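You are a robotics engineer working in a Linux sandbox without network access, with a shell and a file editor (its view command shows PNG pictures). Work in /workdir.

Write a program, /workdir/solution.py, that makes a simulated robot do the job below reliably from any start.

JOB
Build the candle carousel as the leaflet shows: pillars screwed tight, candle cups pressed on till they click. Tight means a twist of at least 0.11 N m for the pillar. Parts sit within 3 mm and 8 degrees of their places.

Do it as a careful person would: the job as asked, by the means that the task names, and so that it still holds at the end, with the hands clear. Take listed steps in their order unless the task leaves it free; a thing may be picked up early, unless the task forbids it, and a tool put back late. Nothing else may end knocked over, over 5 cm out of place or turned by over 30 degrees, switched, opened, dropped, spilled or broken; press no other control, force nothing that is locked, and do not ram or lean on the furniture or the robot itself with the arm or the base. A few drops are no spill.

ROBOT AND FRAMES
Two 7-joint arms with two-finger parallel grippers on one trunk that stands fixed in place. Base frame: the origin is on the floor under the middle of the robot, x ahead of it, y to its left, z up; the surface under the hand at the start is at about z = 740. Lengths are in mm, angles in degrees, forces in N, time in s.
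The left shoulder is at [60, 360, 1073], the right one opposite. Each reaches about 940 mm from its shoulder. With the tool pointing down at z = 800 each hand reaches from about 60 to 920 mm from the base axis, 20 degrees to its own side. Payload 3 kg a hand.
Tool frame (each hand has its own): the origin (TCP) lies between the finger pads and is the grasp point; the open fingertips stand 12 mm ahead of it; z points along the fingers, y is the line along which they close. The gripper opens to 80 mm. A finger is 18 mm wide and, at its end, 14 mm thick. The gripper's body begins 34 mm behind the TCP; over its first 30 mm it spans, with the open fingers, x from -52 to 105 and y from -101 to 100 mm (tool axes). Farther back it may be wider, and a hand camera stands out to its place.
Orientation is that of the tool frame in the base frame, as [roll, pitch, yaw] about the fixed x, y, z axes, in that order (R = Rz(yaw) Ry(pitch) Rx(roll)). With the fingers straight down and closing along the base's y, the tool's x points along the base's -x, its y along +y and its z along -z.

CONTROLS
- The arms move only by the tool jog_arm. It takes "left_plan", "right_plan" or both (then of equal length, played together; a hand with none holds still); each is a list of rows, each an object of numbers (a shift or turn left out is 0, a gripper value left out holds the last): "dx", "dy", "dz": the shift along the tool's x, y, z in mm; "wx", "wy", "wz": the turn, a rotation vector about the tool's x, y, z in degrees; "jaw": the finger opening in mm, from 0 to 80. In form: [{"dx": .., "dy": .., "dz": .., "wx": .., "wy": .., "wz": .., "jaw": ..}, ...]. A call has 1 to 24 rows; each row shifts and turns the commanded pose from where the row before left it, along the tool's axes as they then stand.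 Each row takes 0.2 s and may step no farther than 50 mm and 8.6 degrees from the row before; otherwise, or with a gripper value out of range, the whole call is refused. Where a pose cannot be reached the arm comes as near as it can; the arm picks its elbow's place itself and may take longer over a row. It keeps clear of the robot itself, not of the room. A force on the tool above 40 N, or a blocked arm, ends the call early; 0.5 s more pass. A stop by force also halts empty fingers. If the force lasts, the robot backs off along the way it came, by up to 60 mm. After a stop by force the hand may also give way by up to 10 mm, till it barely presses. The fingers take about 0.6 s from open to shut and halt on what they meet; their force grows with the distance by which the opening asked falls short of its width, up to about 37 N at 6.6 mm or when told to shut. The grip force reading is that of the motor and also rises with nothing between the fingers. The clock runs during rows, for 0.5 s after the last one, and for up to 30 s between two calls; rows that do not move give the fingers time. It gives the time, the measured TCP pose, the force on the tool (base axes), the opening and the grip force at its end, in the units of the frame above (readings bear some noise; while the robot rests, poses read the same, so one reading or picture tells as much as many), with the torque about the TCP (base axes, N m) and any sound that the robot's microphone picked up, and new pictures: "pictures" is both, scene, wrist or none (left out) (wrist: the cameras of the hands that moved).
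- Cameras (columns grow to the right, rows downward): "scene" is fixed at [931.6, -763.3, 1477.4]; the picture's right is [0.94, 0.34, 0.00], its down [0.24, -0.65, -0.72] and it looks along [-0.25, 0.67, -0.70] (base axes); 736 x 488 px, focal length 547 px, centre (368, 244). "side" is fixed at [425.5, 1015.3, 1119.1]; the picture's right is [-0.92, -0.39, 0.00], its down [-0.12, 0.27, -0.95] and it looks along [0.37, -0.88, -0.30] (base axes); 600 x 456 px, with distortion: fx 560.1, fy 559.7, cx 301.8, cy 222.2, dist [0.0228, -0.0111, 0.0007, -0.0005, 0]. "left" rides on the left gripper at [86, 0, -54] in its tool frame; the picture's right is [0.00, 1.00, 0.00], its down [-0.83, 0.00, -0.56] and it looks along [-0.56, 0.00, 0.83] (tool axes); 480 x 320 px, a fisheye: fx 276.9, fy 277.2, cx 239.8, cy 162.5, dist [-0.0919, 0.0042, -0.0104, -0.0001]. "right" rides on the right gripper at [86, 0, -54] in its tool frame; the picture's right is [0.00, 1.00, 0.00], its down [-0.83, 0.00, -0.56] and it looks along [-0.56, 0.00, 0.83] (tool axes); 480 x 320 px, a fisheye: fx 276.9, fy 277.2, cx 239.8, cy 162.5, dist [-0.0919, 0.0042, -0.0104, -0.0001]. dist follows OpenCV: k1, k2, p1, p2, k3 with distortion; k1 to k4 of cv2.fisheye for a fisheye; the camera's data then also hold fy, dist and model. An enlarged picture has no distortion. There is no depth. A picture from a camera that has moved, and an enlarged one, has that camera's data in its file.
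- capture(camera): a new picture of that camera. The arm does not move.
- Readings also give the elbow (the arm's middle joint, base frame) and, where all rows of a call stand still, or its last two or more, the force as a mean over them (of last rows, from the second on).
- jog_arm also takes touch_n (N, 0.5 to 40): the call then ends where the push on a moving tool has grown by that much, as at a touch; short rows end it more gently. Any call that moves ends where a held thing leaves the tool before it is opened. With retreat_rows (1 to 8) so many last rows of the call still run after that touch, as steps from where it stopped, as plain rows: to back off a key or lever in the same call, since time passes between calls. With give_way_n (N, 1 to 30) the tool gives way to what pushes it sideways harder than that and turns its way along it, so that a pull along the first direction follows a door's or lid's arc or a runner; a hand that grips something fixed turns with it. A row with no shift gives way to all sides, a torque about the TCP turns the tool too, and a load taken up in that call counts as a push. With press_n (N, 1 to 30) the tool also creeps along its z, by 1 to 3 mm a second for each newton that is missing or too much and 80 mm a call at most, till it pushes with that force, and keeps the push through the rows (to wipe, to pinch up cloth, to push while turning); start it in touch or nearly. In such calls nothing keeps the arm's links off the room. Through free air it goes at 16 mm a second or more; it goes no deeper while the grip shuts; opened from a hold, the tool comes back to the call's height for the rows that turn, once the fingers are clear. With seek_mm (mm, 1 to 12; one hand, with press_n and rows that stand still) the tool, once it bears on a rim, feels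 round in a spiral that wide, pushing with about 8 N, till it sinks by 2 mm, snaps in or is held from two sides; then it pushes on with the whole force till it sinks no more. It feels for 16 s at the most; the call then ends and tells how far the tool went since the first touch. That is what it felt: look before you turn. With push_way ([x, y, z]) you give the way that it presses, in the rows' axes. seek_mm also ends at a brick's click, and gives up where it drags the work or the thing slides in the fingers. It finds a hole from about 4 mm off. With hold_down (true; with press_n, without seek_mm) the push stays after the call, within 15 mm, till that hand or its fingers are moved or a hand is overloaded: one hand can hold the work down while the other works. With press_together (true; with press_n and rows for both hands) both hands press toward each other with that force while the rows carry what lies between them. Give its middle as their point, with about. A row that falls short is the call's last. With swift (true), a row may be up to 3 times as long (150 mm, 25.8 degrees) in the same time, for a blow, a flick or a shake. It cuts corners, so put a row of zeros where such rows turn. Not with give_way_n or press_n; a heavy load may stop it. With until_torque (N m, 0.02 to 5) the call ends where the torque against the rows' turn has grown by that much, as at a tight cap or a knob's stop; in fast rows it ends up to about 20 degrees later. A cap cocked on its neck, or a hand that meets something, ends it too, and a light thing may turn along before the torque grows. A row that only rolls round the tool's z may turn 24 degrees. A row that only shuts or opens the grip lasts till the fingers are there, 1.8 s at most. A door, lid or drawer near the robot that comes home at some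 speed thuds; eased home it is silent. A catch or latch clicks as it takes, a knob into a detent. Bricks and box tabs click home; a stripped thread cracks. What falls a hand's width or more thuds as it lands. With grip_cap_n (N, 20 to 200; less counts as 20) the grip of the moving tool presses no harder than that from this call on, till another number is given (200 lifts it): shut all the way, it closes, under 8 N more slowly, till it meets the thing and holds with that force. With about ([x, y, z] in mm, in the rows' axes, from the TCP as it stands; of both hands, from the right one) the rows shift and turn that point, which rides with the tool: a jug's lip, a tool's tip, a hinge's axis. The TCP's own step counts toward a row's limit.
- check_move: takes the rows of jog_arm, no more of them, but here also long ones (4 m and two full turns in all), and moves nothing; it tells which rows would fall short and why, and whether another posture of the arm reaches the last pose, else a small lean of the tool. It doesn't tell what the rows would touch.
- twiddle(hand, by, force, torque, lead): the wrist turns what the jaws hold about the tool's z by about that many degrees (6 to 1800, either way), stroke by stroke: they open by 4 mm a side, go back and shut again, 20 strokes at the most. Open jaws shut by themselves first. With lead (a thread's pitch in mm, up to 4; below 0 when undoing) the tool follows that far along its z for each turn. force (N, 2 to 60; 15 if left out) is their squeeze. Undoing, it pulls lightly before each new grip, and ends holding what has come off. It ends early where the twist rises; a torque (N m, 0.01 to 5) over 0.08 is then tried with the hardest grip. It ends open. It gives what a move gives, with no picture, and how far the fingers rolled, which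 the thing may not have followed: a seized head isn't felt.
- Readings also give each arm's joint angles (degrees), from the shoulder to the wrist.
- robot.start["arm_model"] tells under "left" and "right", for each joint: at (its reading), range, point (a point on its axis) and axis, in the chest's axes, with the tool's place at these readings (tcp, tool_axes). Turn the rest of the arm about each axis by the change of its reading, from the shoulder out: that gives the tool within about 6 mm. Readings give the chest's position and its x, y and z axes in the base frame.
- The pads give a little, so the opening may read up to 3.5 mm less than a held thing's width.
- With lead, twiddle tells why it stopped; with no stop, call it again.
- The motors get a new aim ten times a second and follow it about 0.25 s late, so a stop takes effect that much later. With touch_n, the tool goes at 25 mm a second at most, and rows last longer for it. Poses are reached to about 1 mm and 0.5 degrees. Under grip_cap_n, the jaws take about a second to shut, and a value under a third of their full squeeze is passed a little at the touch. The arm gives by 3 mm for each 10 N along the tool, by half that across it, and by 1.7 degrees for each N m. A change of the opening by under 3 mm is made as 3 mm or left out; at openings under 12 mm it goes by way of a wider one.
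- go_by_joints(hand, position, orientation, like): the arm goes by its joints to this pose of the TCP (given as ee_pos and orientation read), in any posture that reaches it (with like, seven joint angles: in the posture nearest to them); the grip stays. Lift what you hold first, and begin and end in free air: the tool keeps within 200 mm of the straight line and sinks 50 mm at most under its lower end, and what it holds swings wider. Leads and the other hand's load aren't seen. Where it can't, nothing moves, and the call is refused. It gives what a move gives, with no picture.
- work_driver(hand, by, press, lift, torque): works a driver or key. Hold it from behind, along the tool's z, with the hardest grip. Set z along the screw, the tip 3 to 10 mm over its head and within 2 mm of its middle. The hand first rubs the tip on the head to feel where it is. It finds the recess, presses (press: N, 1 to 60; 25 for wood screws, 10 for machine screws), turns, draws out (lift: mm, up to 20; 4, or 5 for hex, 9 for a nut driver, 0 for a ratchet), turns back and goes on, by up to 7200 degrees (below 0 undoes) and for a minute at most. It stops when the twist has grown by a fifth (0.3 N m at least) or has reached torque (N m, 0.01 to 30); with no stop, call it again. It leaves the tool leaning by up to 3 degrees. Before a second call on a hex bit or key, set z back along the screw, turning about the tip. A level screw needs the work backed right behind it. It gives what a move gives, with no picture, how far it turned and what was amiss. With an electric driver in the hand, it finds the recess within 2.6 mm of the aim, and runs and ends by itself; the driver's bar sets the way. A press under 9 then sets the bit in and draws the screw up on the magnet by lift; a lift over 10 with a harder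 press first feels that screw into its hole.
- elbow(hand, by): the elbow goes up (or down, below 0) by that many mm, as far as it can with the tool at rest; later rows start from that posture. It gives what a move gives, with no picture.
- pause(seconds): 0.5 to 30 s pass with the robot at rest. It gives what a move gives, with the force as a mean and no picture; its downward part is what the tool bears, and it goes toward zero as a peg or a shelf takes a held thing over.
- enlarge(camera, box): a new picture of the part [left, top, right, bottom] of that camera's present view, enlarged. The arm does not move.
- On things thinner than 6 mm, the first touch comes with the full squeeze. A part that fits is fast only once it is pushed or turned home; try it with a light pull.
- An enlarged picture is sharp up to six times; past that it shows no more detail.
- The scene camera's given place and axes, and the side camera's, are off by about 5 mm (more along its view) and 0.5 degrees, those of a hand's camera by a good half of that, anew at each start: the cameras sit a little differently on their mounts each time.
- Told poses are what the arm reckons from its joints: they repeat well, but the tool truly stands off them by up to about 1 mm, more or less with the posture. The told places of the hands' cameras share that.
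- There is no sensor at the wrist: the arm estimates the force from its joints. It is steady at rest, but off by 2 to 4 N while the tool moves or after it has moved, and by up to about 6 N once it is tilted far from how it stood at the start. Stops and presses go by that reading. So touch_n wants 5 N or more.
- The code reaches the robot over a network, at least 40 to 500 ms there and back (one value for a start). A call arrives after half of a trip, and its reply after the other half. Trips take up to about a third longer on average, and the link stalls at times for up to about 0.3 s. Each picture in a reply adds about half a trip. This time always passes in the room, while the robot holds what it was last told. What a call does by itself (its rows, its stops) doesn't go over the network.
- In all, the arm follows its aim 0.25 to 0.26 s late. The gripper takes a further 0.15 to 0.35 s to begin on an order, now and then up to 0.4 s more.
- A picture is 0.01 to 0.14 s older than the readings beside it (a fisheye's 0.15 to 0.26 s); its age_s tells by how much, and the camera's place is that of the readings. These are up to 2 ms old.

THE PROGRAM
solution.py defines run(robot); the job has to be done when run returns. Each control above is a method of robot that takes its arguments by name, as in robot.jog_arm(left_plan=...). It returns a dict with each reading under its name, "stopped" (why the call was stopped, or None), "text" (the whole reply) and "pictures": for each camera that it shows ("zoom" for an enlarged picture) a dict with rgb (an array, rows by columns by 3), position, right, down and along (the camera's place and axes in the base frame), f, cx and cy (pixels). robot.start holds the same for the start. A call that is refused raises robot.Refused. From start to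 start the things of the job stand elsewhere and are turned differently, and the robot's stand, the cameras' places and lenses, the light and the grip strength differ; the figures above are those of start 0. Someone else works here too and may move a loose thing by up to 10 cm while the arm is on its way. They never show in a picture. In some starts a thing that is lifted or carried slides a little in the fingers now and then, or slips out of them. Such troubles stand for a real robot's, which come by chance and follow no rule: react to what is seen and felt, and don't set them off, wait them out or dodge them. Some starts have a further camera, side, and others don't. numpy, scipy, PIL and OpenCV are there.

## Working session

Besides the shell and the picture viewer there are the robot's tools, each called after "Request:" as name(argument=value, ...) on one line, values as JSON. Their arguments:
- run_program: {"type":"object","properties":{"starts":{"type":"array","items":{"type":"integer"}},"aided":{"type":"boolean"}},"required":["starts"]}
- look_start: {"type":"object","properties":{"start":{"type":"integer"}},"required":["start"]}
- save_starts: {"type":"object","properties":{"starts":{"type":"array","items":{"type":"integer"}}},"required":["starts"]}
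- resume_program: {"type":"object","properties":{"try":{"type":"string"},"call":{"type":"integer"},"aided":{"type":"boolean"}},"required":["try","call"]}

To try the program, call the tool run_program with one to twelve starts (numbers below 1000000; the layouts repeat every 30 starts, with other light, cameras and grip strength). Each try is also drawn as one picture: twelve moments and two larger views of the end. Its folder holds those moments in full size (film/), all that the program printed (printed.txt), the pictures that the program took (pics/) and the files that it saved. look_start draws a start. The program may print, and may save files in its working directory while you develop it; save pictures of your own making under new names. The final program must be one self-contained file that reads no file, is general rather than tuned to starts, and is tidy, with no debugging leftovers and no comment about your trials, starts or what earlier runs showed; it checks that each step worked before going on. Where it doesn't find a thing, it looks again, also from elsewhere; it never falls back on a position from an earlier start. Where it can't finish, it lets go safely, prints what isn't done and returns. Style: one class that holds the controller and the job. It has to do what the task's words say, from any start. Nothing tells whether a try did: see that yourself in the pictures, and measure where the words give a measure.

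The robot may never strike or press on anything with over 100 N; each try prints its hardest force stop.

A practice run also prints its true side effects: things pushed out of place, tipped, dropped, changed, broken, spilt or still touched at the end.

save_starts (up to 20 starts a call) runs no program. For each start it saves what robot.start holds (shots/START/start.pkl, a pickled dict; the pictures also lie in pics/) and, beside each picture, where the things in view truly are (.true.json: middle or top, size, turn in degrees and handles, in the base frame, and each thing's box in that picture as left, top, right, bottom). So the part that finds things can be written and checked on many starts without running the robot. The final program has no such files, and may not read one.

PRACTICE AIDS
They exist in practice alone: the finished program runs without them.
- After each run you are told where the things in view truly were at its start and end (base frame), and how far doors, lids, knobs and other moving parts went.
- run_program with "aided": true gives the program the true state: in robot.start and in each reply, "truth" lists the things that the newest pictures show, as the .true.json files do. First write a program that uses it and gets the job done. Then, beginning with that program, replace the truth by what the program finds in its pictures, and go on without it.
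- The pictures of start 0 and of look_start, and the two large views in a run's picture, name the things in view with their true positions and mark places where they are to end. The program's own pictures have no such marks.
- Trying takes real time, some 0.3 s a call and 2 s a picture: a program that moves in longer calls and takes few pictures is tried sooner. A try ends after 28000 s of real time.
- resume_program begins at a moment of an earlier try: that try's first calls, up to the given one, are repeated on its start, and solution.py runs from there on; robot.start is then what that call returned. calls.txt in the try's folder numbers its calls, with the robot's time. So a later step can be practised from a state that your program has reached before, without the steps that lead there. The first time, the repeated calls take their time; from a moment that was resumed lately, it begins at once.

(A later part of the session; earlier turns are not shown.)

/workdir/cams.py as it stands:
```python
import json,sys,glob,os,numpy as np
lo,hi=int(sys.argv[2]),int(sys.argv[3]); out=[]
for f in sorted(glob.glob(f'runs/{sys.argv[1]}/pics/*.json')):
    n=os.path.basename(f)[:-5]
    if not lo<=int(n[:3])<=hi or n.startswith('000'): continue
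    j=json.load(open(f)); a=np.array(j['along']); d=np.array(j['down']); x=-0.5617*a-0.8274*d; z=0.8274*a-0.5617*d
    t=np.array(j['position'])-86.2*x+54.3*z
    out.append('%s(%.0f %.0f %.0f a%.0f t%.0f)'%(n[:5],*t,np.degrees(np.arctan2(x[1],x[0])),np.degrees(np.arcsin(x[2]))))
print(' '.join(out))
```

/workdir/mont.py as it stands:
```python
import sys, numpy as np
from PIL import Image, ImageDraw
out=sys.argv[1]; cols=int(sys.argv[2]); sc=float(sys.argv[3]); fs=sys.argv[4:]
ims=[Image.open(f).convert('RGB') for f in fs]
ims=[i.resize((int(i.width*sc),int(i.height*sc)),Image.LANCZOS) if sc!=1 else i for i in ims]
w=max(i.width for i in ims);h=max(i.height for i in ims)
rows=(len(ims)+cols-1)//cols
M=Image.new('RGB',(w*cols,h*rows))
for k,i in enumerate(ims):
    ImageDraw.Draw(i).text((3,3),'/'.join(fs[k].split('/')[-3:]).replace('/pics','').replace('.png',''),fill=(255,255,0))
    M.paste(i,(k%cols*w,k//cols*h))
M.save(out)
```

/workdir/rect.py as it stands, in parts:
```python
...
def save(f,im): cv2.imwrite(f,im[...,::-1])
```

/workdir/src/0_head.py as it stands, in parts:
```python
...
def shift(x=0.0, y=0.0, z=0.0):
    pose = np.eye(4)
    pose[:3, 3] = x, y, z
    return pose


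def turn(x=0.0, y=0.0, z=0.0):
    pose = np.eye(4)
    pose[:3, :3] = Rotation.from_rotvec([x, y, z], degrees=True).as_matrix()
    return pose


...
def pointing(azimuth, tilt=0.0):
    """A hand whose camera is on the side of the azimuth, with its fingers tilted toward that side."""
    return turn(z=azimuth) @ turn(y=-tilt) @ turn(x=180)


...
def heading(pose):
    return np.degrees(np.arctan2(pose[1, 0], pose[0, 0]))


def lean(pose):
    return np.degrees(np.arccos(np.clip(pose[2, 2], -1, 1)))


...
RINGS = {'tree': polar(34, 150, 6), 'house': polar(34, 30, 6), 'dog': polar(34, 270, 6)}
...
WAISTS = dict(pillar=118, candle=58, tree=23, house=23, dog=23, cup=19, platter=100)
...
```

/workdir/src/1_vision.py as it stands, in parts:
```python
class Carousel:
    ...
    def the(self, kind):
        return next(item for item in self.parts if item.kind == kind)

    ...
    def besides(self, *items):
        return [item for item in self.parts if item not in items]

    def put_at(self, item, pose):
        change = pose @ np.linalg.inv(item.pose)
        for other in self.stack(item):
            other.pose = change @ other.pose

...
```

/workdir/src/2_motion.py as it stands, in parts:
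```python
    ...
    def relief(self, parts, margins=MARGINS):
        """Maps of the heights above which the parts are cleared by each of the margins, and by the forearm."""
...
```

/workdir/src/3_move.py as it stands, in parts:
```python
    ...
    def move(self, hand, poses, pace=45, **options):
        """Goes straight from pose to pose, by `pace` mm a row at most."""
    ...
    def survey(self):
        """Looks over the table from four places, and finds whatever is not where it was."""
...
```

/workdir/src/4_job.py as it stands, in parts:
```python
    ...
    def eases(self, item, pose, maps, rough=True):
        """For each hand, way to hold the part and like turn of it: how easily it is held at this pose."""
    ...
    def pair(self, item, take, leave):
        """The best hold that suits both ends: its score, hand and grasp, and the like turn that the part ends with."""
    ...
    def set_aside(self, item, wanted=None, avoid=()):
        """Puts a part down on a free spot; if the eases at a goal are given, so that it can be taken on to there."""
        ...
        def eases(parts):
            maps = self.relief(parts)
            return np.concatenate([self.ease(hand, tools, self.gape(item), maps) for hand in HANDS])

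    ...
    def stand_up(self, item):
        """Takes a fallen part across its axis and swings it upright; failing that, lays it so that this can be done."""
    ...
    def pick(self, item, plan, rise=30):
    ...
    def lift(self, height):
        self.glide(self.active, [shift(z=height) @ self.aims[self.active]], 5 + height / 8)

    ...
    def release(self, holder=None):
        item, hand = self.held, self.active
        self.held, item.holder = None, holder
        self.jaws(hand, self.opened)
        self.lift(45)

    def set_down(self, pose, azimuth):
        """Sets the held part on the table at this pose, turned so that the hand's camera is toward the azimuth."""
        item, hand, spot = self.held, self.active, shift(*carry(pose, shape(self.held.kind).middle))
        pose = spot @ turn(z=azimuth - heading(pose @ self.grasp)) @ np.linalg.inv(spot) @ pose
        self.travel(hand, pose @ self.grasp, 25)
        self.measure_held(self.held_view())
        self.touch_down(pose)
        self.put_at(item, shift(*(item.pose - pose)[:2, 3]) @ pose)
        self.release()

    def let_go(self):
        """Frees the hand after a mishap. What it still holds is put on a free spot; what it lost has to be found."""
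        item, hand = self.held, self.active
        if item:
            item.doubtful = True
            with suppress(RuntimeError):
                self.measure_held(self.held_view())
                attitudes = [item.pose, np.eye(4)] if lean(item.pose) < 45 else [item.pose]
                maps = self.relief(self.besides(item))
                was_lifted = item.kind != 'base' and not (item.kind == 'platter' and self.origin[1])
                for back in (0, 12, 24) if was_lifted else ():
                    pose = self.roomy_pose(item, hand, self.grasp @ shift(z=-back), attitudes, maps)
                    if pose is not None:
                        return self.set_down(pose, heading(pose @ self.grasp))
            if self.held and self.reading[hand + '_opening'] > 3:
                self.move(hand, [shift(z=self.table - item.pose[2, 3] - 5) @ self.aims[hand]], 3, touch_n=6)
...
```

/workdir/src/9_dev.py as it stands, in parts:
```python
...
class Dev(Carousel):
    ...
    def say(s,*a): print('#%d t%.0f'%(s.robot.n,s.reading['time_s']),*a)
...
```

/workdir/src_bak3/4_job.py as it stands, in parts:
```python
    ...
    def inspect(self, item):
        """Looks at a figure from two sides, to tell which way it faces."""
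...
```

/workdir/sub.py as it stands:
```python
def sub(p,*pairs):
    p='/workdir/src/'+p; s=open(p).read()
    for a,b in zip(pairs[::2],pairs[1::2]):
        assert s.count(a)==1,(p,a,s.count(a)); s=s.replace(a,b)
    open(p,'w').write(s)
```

View /workdir/pics/m1.png

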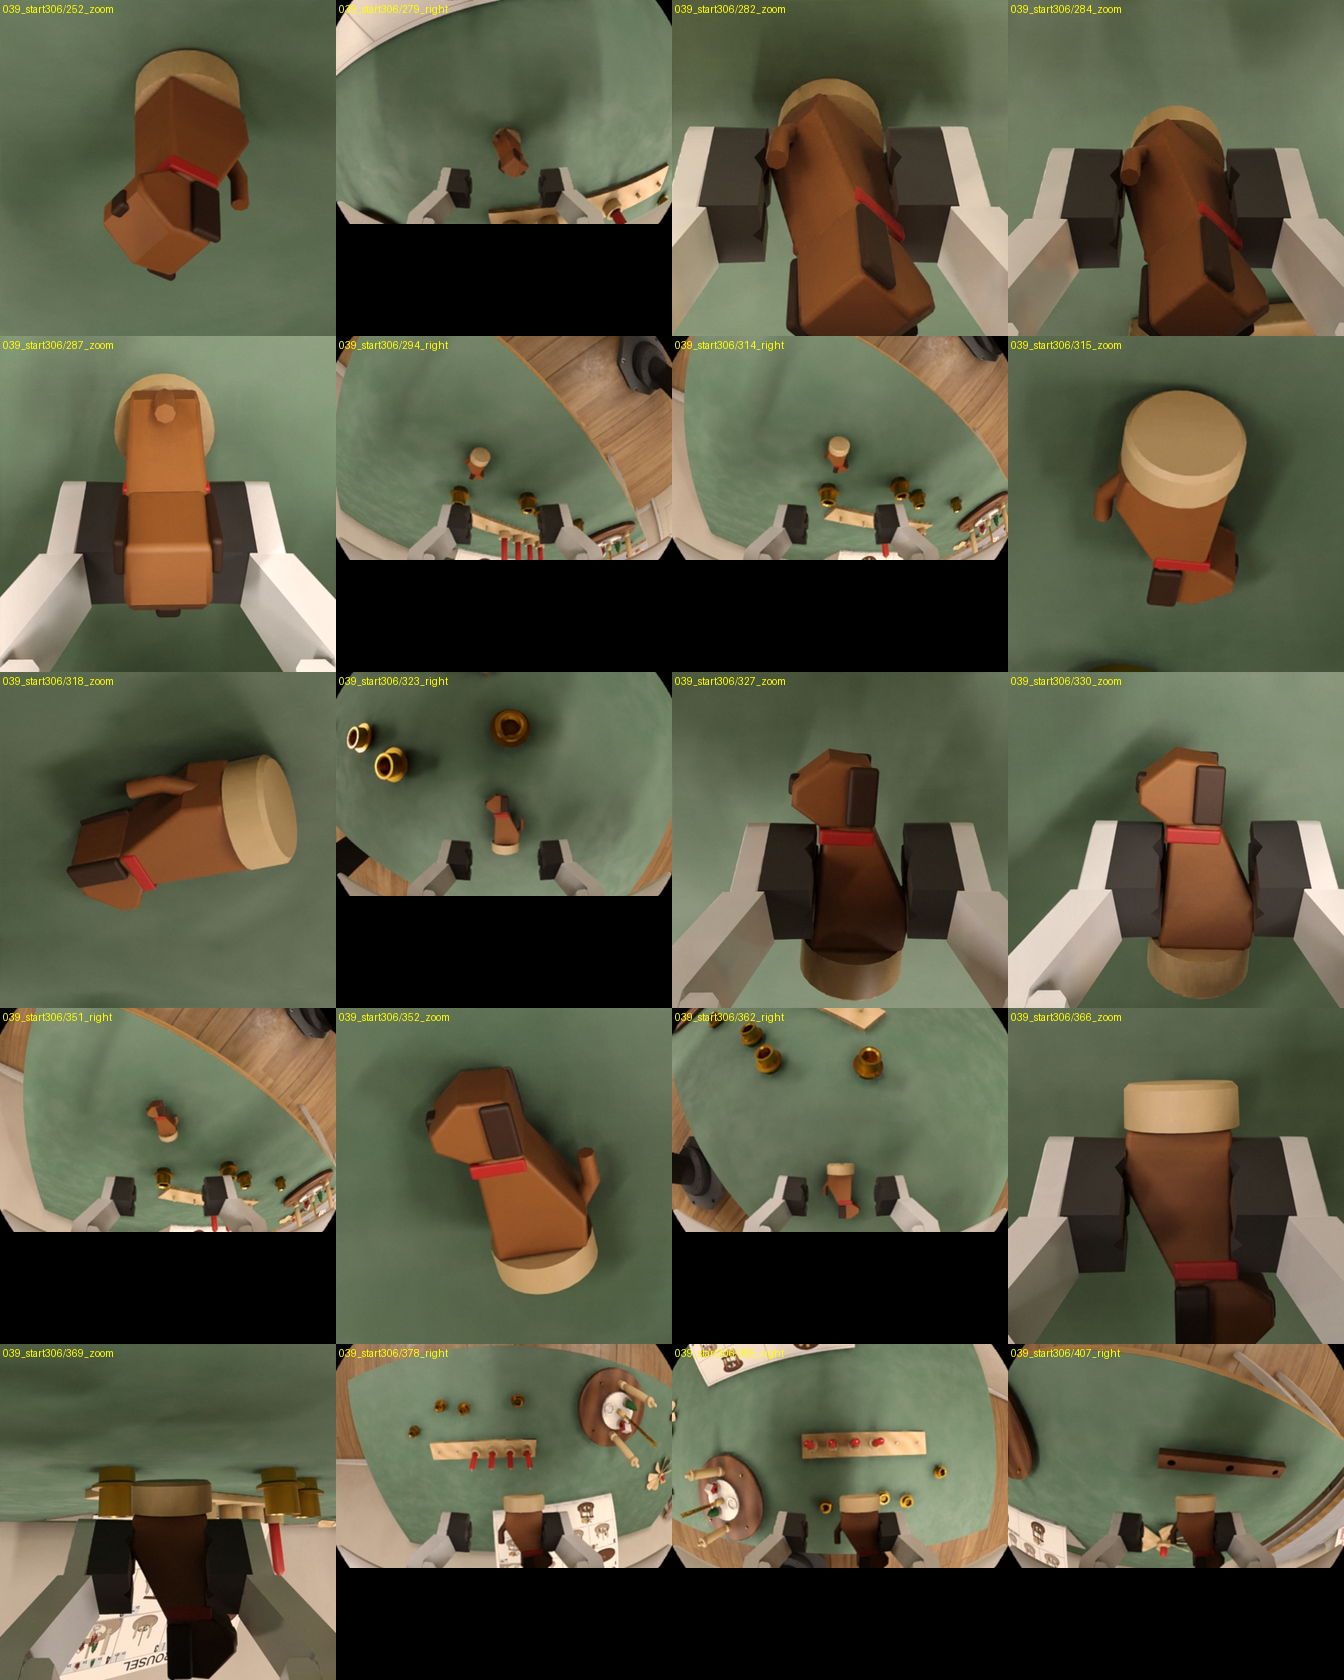

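```bash
cd /workdir; python3 cams.py 039_start310 270 600
```

```text
271_z(680 42 823 a41 t-36) 276_z(678 41 794 a41 t-36) 280_l(678 41 844 a41 t-36) 286_r(632 -366 865 a-105 t-10) 287_z(632 -366 865 a-105 t-10) 289_r(690 -350 865 a-45 t-10) 290_z(690 -350 865 a-45 t-10) 295_r(669 11 967 a-154 t0) 298_r(670 13 912 a-156 t0) 304_r(670 13 967 a-52 t0) 313_l(646 -305 821 a-43 t43) 316_z(644 -307 766 a-41 t43) 318_z(644 -308 796 a-41 t43) 322_z(696 248 803 a60 t45) 329_l(733 311 866 a60 t-10) 330_z(733 311 866 a60 t-10) 332_l(673 311 865 a120 t-10) 336_l(621 240 1101 a180 t-0) 340_r(620 -240 1099 a180 t-0) 343_l(721 240 1051 a0 t34) 346_r(720 -240 1049 a-0 t34) 351_l(735 347 866 a60 t-10) 352_z(735 347 866 a60 t-10) 354_l(675 347 866 a120 t-10) 355_z(675 347 866 a120 t-10) 359_l(707 301 810 a61 t-0) 363_z(708 302 784 a61 t-0) 365_z(694 261 781 a45 t-0) 371_l(621 420 1100 a-180 t-0) 373_r(619 -420 1099 a-180 t-0) 377_l(721 420 1050 a0 t34) 380_r(719 -420 1050 a0 t34) 384_l(719 306 866 a60 t-10) 385_z(719 306 866 a60 t-10) 388_l(660 305 866 a120 t-10) 389_z(660 305 866 a120 t-10) 392_l(693 259 812 a-130 t50) 396_z(693 258 786 a-131 t50) 400_z(705 259 791 a30 t-34) 407_l(619 330 1100 a-180 t-0) 410_r(618 -330 1099 a-180 t0) 413_l(719 330 1050 a0 t34) 416_r(718 -329 1049 a0 t34) 417_z(719 330 1050 a0 t34) 421_l(628 401 865 a45 t-10) 422_z(628 401 865 a45 t-10) 424_l(570 416 864 a105 t-10) 425_z(570 416 864 a105 t-10) 429_l(599 386 808 a95 t-0) 434_l(619 239 1100 a-180 t-1) 438_r(620 -240 1099 a180 t0) 441_l(719 240 1051 a0 t34) 444_r(719 -240 1050 a-0 t34) 450_r(557 250 866 a-150 t-10) 451_z(557 250 866 a-150 t-10) 453_r(608 220 866 a-90 t-10) 454_z(608 220 866 a-90 t-10) 459_r(608 264 814 a92 t43) 463_r(608 265 789 a92 t43) 467_r(619 -685 784 a60 t43) 477_l(608 389 808 a-90 t-0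) 481_l(620 421 1099 a-180 t1) 485_r(619 -420 1100 a-180 t0) 488_l(721 421 1048 a0 t34) 491_r(719 -420 1049 a-0 t34) 495_r(613 -617 865 a-150 t-10) 496_z(613 -617 864 a-150 t-10) 499_r(666 -646 864 a-90 t-10) 500_z(666 -646 864 a-90 t-10) 503_r(673 -579 811 a-125 t-20) 507_z(677 -582 786 a-133 t-20) 510_z(635 -337 781 a-5 t-20) 517_r(620 -330 1099 a-180 t-0) 520_l(620 330 1100 a-180 t0) 524_r(720 -329 1049 a0 t34) 527_l(719 330 1050 a0 t34) 532_r(614 -397 864 a-105 t-10) 533_z(614 -397 864 a-105 t-10) 535_r(672 -381 864 a-45 t-10) 536_z(672 -381 864 a-45 t-10) 541_r(648 -339 817 a155 t42) 545_z(648 -342 793 a163 t42) 548_z(638 -569 779 a-100 t42) 553_r(618 -240 1100 a-179 t0) 556_l(619 240 1101 a180 t-0) 559_r(718 -240 1051 a0 t34) 562_l(720 240 1051 a0 t34) 563_z(718 -240 1051 a0 t34) 568_r(598 -605 866 a-134 t-10) 569_z(598 -605 866 a-134 t-10) 571_r(656 -621 866 a-75 t-10) 572_z(656 -621 866 a-75 t-10) 577_r(638 -603 813 a86 t0) 581_r(632 -611 788 a85 t0) 584_r(585 -438 867 a-49 t-25) 586_r(561 -460 826 a-49 t-25) 590_r(680 -299 784 a-149 t0) 596_r(619 -419 1100 a-180 t-0) 599_l(619 420 1100 a180 t-0)
```

```bash
cd /workdir; P=runs/039_start310/pics; python3 mont.py pics/m1.png 6 0.5 $P/{287_zoom,313_left,316_zoom,318_zoom,322_zoom,330_zoom,352_zoom,359_left,363_zoom,365_zoom,385_zoom,392_left,396_zoom,400_zoom,413_left,421_left,422_zoom,429_left,451_zoom,459_right,463_right,467_right,477_left,496_zoom,503_right,507_zoom,510_zoom,533_zoom,541_right,545_zoom,548_zoom,553_right,569_zoom,577_right,581_right,584_right,586_right,590_right,596_right}.png; python3 cams.py 039_start310 600 800
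```

```text
602_r(718 -420 1050 a-0 t34) 605_l(720 420 1050 a0 t34) 610_r(559 -656 865 a-150 t-10) 611_z(559 -656 865 a-150 t-10) 613_r(611 -686 865 a-90 t-10) 614_z(611 -686 865 a-90 t-10) 618_r(610 -632 811 a66 t50) 622_z(608 -632 786 a66 t50) 625_z(616 -618 789 a-135 t-34)
```

View /workdir/pics/m1.png

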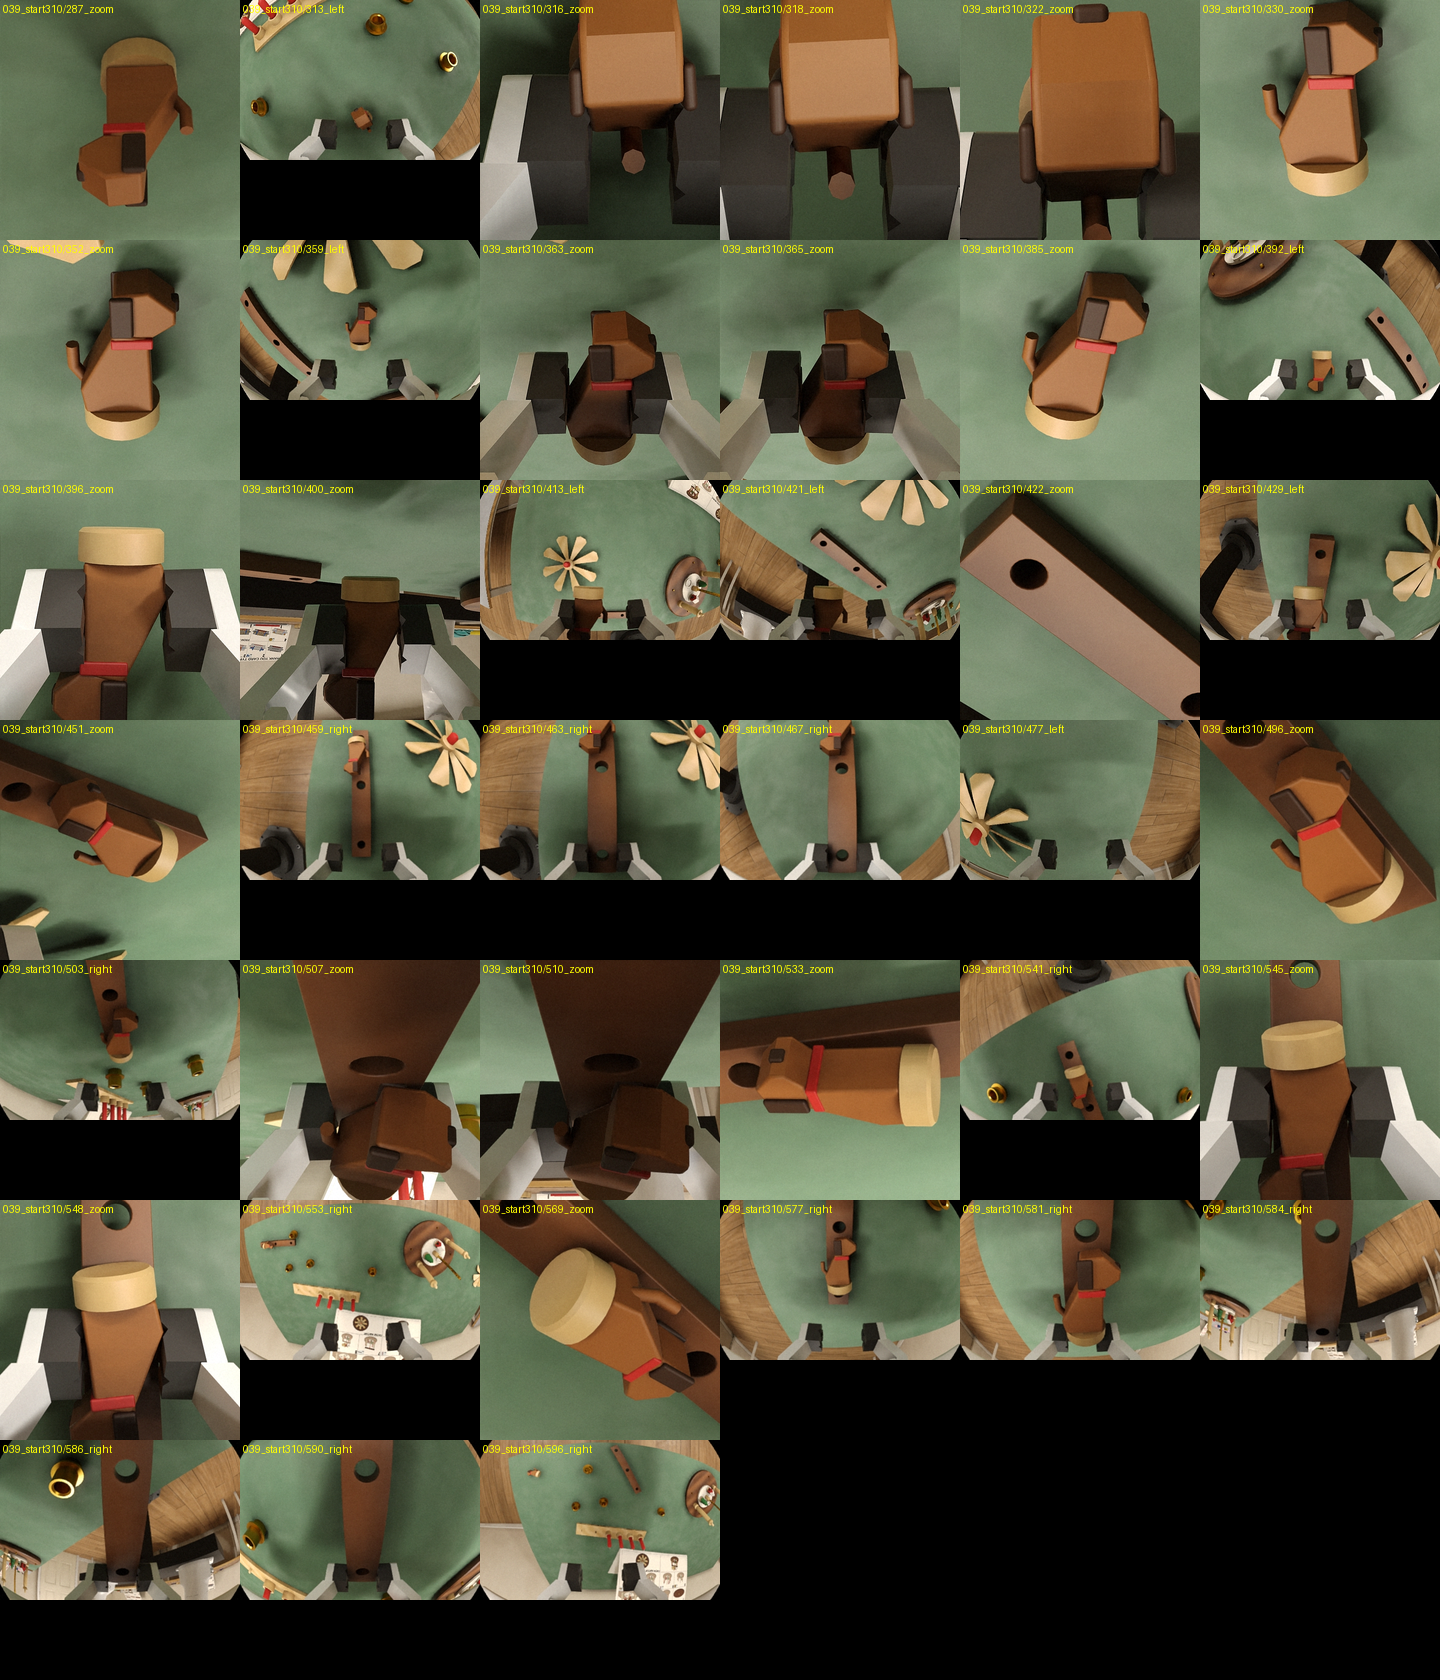

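```bash
cd /workdir; cat mk.py m_drop.py m_full.py; cat src/9_dev.py; cat p.sh
```

```text
import sys,glob,pickle,base64,zlib
from types import SimpleNamespace
import numpy as np
# mk.py main.py [try call] 
src=''.join(open(f).read() for f in sorted(glob.glob('/workdir/src/[0-8]_*.py')))+open('/workdir/src/9_dev.py').read()
st,call='',0
if len(sys.argv)>3:
    call=int(sys.argv[3]); L=pickle.load(open(f'/workdir/runs/{sys.argv[2]}/log.pkl','rb'))
    if call in L['states']: st=L['states'][call]
    else:
        d=pickle.loads(zlib.decompress(L['states'][max(k for k in L['states'] if k<call)]))
        e=[e for e in L['log'] if e['views'][-1]['call']==call][-1]; P={p.serial:p for p in d['parts']}; tag=e['views'][-1]
        for n,k,p,h,f in e["parts"]: P[n].pose=p; P[n].holder=P.get(h); P[n].fast=f
        P[e['item']].pose=e['after']; d['active']=tag['hand']; d['aims'][tag['hand']]=tag['tool']; d['held']=P.get(e['held'])
        if d['held']: d['grasp']=np.linalg.inv(d['held'].pose)@tag['tool']
        st=zlib.compress(pickle.dumps(d))
    st=base64.b64encode(st).decode()
open('/workdir/solution.py','w').write(src+f'STATE,CALL,TAIL={st!r},{call},2500\n'+open(sys.argv[1]).read())
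def main(c):
    b=[t for t in c.robot.truth if t['name']=='carousel base'][0]['centre']
    G={(673,-16):[('tree',45),('house',45),('dog',45)],(757,-40):[('candle',0),('pillar',0),('candle',14)],(762,10):[('platter',0),('fan',0),('beam',0),('pillar',14)],(719,140):[('dog',-32),('cup',45),('platter',40)]}
    todo=G[min(G,key=lambda p:np.hypot(p[0]-b[0],p[1]-b[1]))]
    c.survey(); c.site=c.choose_site()
    for kind,tilt in todo:
        c.snapshot('drop'+kind)
        maps=c.relief(c.parts)
        opts=[(c.plan(i,i.pose),i) for i in c.parts if i.kind==kind and lean(i.pose)<45]
        plan,item=max(opts,key=lambda o:o[0].score)
        if plan.score<=0: c.say('no plan',kind); continue
        try:
            c.pick(item,plan,27); h=c.active
            if tilt: c.move(h,[shift(z=8)@c.aims[h]@turn(y=tilt)])
            c.jaws(h,c.opened); c.jaws(h,0); c.measure_held(c.held_view())
        except RuntimeError as e: c.say('!!!!!',e); c.let_go()
        for _ in range(5):
            c.snapshot('work')
            try:
                c.survey(); fallen=[i for i in c.parts if lean(i.pose)>45]
                c.say('TRUE',[(t['name'][-9:],t['centre'],t['tilt']) for t in c.robot.truth if t['tilt']>5])
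                if not fallen: break
                c.stand_up(fallen[0])
            except RuntimeError as e: c.say('!!!!!',e); c.let_go()
def main(c):
    c.run()


import pickle, time, traceback, base64, zlib
KIND={'carousel base':'base','carousel platter':'platter','dog figure':'dog','doghouse figure':'house','fir tree figure':'tree','crossbeam':'beam','fan wheel':'fan','red candle':'candle','pillar':'pillar','candle cup':'cup'}
class Proxy:
    def __init__(s,r,n): s.r=r; s.n=n; s.start=r.start; s.Refused=r.Refused; s.truth=r.start.get('truth',[]); s.last=None
    def __getattr__(s,name):
        f=getattr(s.r,name)
        def g(**kw):
            s.n+=1; r=f(**kw); s.last=r
            if r.get('truth') and name in('capture','enlarge'): s.truth=r['truth']
            if name=='twiddle': print('   #%d'%s.n,'twiddle',r[kw['hand']+'_ee_pos'],r['text'][r['text'].find('fingers rolled'):][:300].replace('\n',' '))
            if name=='jog_arm':
                h='left' if 'left_plan' in kw else 'right'; o={k:v for k,v in kw.items() if 'plan' not in k and k!='push_way'}
                extra=[l for l in r['text'].split('\n') if any(w in l for w in('sound','click','heard','since','thud','crack','left the','slid','short'))]
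                if r['stopped'] or 'press_n' in kw or extra: print('   #%d'%s.n,h,o,r[h+'_ee_pos'],'F',r[h+'_wrist_force'],'Mz',r[h+'_moment'][2],'w',r[h+'_opening'],(r['stopped'] or '')[:110].replace('stopped in ','').replace('the force on the tool changed by as much as was asked; the commanded pose now lies on','touch'),extra)
            return r
        return g
def fmt(T): return '(%.1f %.1f %.1f | %.1f l%.1f)'%(*T[:3,3],heading(T),lean(T))
class Dev(Carousel):
    log=[]; states={}
    def say(s,*a): print('#%d t%.0f'%(s.robot.n,s.reading['time_s']),*a)
    def view_from(s,hand,pic):
        v=super().view_from(hand,pic); v.tag=dict(call=s.robot.n,hand=hand,tool=s.tool(hand),opening=s.reading[hand+'_opening'],corr=s.corrections[hand],zoom=pic.get('model')!='fisheye',green=s.greens.get(hand)); return v
    def err(s,item,T):
        L=[t for t in s.robot.truth if KIND.get(t['name'])==item.kind]; e=''
        if L:
            m=(T@shift(2*(item.kind=='dog'),0,shape(item.kind).middle[2]))[:3,3]
            t=min(L,key=lambda t:np.linalg.norm(t['centre']-m)); d=m-t['centre']
            if np.hypot(*d[:2])<40: e='err %.1f %.1f %.1f'%tuple(d)+(' yaw %.1f'%wrap(heading(T)-t['yaw'],PERIODS.get(item.kind,180)) if item.kind in(*PERIODS,'beam') else '')
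        return e
    def locate(s,item,views,spread,frame=None,starts=(np.eye(4),),focus=None):
        before=item.pose; snap=[(p.serial,p.kind,p.pose,p.holder and p.holder.serial,p.fast) for p in s.parts]
        q,T=super().locate(item,views,spread,frame,starts,focus)
        s.log.append(dict(views=[v.tag for v in views],parts=snap,item=item.serial,held=s.held and s.held.serial,after=T,q=q,spread=spread,frame=frame,truth=s.robot.truth,focus=bool(focus)))
        s.say('  fit',item.kind,'held' if item is s.held else '','Z' if views[0].tag['zoom'] else 'W','F' if focus else '','q%.2f'%q,fmt(T),'d',np.round((T-before)[:3,3],1),s.err(item,T))
        try:
            v=views[-1]; im=(255*(v.rgb/255.)**.7).astype(np.uint8); P,n=s.outline(v,[new_part(item.kind,T)],s.besides(item)); uv=s.project(v,P)
            for u,w in uv: im[int(round(w)),int(round(u))]=(0,255,255)
            if not v.tag['zoom'] and len(uv): a0=np.maximum(uv.min(0)-25,0).astype(int);b0=(uv.max(0)+25).astype(int); im=im[a0[1]:b0[1],a0[0]:b0[0]]
            cv2.imwrite('ov_%04d_%s.jpg'%(v.tag['call'],item.kind),im[...,::-1],[1,90])
        except Exception as x: pass
        return q,T
    def measure_held(s,view,slides=True):
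        b=s.held.pose; super().measure_held(view,slides); s.say('  HELD',s.held.kind,fmt(s.held.pose),'d',np.round((s.held.pose-b)[:3,3],1),s.err(s.held,s.held.pose))
    def press(s,hand,force,rows,**o):
        r=super().press(hand,force,rows,**o)
        if s.held and getattr(s,'goal',None) is not None: s.say('  PROUD',s.held.kind,force,np.round((s.held.pose-s.goal)[[2,0,1],3],1))
        return r
    def sight_ring(s,goal,view):
        b=s.held.pose; r=super().sight_ring(goal,view); F=turn(z=heading(s.tool(s.active)))[:3,:3]
        s.say('  RING moved',np.round((r-goal)[:3,3]@F,1),'foot moved',np.round((s.held.pose-b)[:3,3]@F,1))
        try:
            im=(255*(view.rgb/255.)**.7).astype(np.uint8); P,n=s.outline(view,[s.held,new_part('ring',r)],[])
            for u,w in s.project(view,P): im[int(round(w)),int(round(u))]=(0,255,255)
            cv2.imwrite('ov_%04d_ring.jpg'%view.tag['call'],im[...,::-1],[1,90])
        except Exception as x: pass
        return r
    def spot_studs(s,base,view,within):
        T=super().spot_studs(base,view,within); s.say('  STUDS',fmt(T),s.err(base,T)); return T
    def foot_tint(s,view):
        r=super().foot_tint(view); s.say('  tint %.2f'%r); return r
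    def pick(s,item,plan,rise=30):
        t=item.pose@plan.grasp; s.say('PICK',item.kind,plan.hand,'score %.1f az %.0f tilt %.0f'%(getattr(plan,'score',0),heading(t),np.degrees(np.arcsin(t[2,0]))),fmt(item.pose)); super().pick(item,plan,rise); s.say('  opening',s.reading[plan.hand+'_opening'],s.reading[plan.hand+'_grip_force'],'joints',s.reading[plan.hand+'_joint angles'])
    def touch_down(s,goal):
        s.goal=goal; e=np.round((s.held.pose-goal)[:2,3],1); super().touch_down(goal); t=s.tool(s.active); s.say('  touch %.1f'%(s.held.pose-goal)[2,3],'off',e,np.round((s.held.pose-goal)[:2,3],1),'az %.0f'%heading(t))
    def glide(s,hand,poses,*a,**k):
        n=s.robot.n
        try: return super().glide(hand,poses,*a,**k)
        finally:
            e=(s.tool(hand)-poses[-1])[:3,3]
            if np.linalg.norm(e)>1.5 or (s.robot.n>n+1 and len(poses)<3): s.say('  glide calls',s.robot.n-n,'err',np.round(e,1),s.reading[hand+'_joint angles'])
    def release(s,holder=None):
        s.say('  release',s.held.kind,fmt(s.held.pose)); super().release(holder)
    def snapshot(s,what):
        d={k:v for k,v in s.__dict__.items() if k not in('robot','reading','seats')}
        d['lenses']={h:dict(l,rgb=np.zeros(l['rgb'].shape,np.uint8)) for h,l in s.lenses.items()}
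        s.states[s.robot.n]=zlib.compress(pickle.dumps(d)); s.say('=====',what,'cpu %.0f'%time.process_time())
        pickle.dump(dict(log=s.log,states=s.states),open('log.pkl','wb'))
    def mount(s,kind,*a): s.snapshot(kind); return super().mount(kind,*a)
    def draw_base_near(s): s.snapshot('base'); return super().draw_base_near()
    def work(s):
        s.snapshot('work')
        if s.reading['time_s']>LIMIT: raise SystemExit
        try: return super().work()
        except Exception as e:
            s.say('!!!!!',e if type(e) is RuntimeError else traceback.format_exc()[-900:]); s.snapshot('mishap')
            s.mishaps=getattr(s,'mishaps',0)+1
            if s.mishaps>MISHAPS: raise SystemExit
            raise
    def let_go(s):
        try: return super().let_go()
        except Exception as e: s.say('!!!!! let_go',e if type(e) is RuntimeError else traceback.format_exc()[-900:]); raise
    def find(s,item,views,*a):
        super().find(item,views,*a); s.say('FOUND',item.kind,fmt(item.pose),'seen %.2f'%s.seen(item,views),s.err(item,item.pose))
    def gather(s): s.snapshot('gather'); return super().gather()
LIMIT,MISHAPS=3200,9
def run(robot):
    if STATE:
        c=Dev.__new__(Dev); c.__dict__.update(pickle.loads(zlib.decompress(base64.b64decode(STATE)))); c.robot=Proxy(robot,CALL); c.reading=dict(robot.start); c.mishaps=0; [p.__dict__.setdefault('shaken',False) for p in c.parts]
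    else: c=Dev(Proxy(robot,0))
    try: main(c)
    except BaseException: print(traceback.format_exc()[-900:])
    c.snapshot('end')
    print(' '*TAIL)
#!/bin/bash
# p.sh run from_call to_call [grep -v pattern]
awk -v a=$2 -v b=$3 '{ if (match($0,/#[0-9]+/)) n=substr($0,RSTART+1,RLENGTH-1)+0; if (n>=a && n<=b) print }' runs/$1/printed.txt | grep -v '^ *$' | sed -e 's/the force on the tool changed by as much as was.*/TOUCH/; s/ (right hand)//; s/ (left hand)//; s/  */ /g; s/ \[\]$//' | grep -v -e "${4:-zzzz}" | cut -c1-${W:-190}
```

```bash
cd /workdir; P=runs/039_start306/pics; Q=runs/039_start310/pics; python3 mont.py pics/m1.png 3 1 $P/366_zoom.png $P/369_zoom.png $Q/625_zoom.png; python3 - <<'E'
from PIL import Image
a=Image.open('/workdir/pics/m1.png')
ims=[Image.open(f'/workdir/runs/{f}.png').convert('RGB').crop((160,200,320,320)).resize((480,360),Image.LANCZOS) for f in ('039_start306/pics/385_right','039_start310/pics/413_left','039_start310/pics/429_left')]
M=Image.new('RGB',(1440,840)); M.paste(a,(0,0))
for k,i in enumerate(ims): M.paste(i,(480*k,480))
M.save('/workdir/pics/m1.png')
E
```

```text
(no output)
```

View /workdir/pics/m1.png

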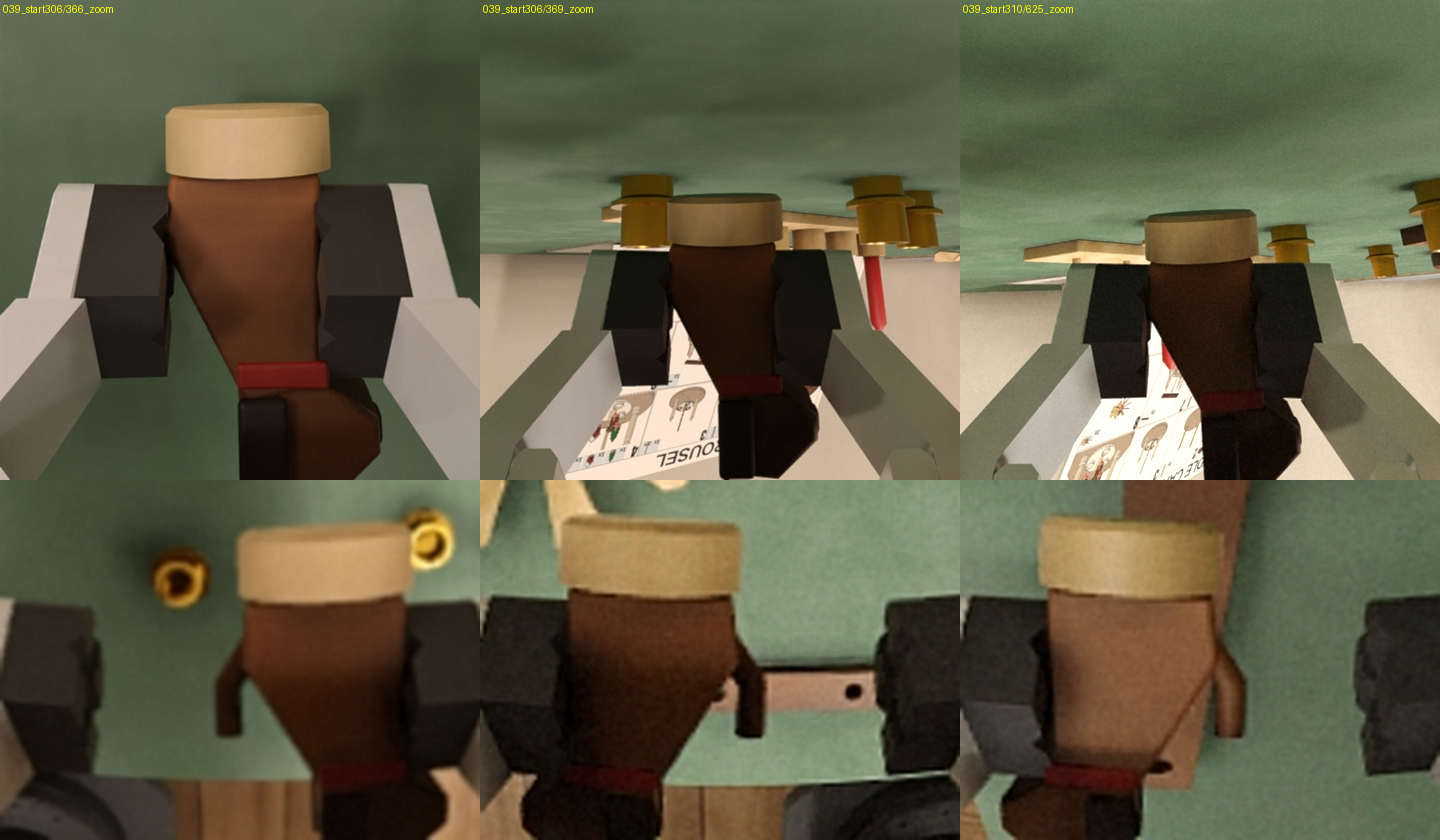

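```bash
cd /workdir; nproc; python3 - <<'E'
from sub import sub
sub('4_job.py', '''        self.put_at(item, shift(*(item.pose - pose)[:2, 3]) @ pose)
        self.release()
''', '''        self.put_at(item, shift(*(item.pose - pose)[:2, 3]) @ pose)
        self.release()
        if item.kind in RINGS:
            self.shed(item)

    def shed(self, item):
        """A figure may wedge itself onto a tilted finger. If it has come up again, it is levered off on the table."""
        hand = self.active
        for _ in range(3):
            if self.jaws(hand, 0) < 3:
                return self.jaws(hand, self.opened)
            item.doubtful = True
            self.move(hand, [shift(z=-60) @ self.aims[hand]], 2.5, touch_n=6)
            self.jaws(hand, self.opened)
            self.move(hand, [shift(*self.aims[hand][:3, 3]) @ pointing(heading(self.aims[hand]))])
            self.lift(45)
        raise RuntimeError(f'the {item.kind} sticks to a finger')
''')
E
cat > m_jam.py <<'E'
def main(c):
    b=[t for t in c.robot.truth if t['name']=='carousel base'][0]['centre']
    G={(776,-111):23,(756,-41):23,(673,-16):15,(760,82):15,(737,87):40,(731,-112):40,(774,-19):17,(783,49):23}
    WAISTS['dog']=G[min(G,key=lambda p:np.hypot(p[0]-b[0],p[1]-b[1]))]
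    c.say('WAIST',WAISTS['dog'])
    c.survey(); c.site=c.the('base').pose; dog=c.the('dog')
    def true(): c.say('TRUE',[(t['centre'],t['tilt'],t['yaw']) for t in c.robot.truth if t['name']=='dog figure'])
    oj=c.jaws
    def jaws(h,o,**k):
        r=oj(h,o,**k)
        if o==0: c.say('  shut',r)
        return r
    c.jaws=jaws
    c.set_aside(dog)
    for n in range(3):
        try:
            if lean(dog.pose)<45:
                maps=c.relief(c.besides(dog)); e=c.eases(dog,dog.pose,maps,False); e[:,[0,2]]=0; e[:,4:]=0
                plan=c.pair(dog,e,e)
                if plan.score<=0: c.say('no plan'); break
                c.pick(dog,plan,12); h=c.active
                c.move(h,[c.aims[h]@turn(y=42)]); c.jaws(h,c.opened+8); c.held=None; c.lift(60)
            for k in range(3):
                dog.shaken=True; c.inspect(dog); dog.shaken=False; dog.doubtful=False; true()
                if lean(dog.pose)<45: break
                c.say('STANDUP'); c.stand_up(dog)
        except RuntimeError as e: c.say('!!!!!',e); c.let_go(); c.survey(); true()
        if c.robot.n>150: break
E
python3 mk.py m_jam.py
```

```text
2
```

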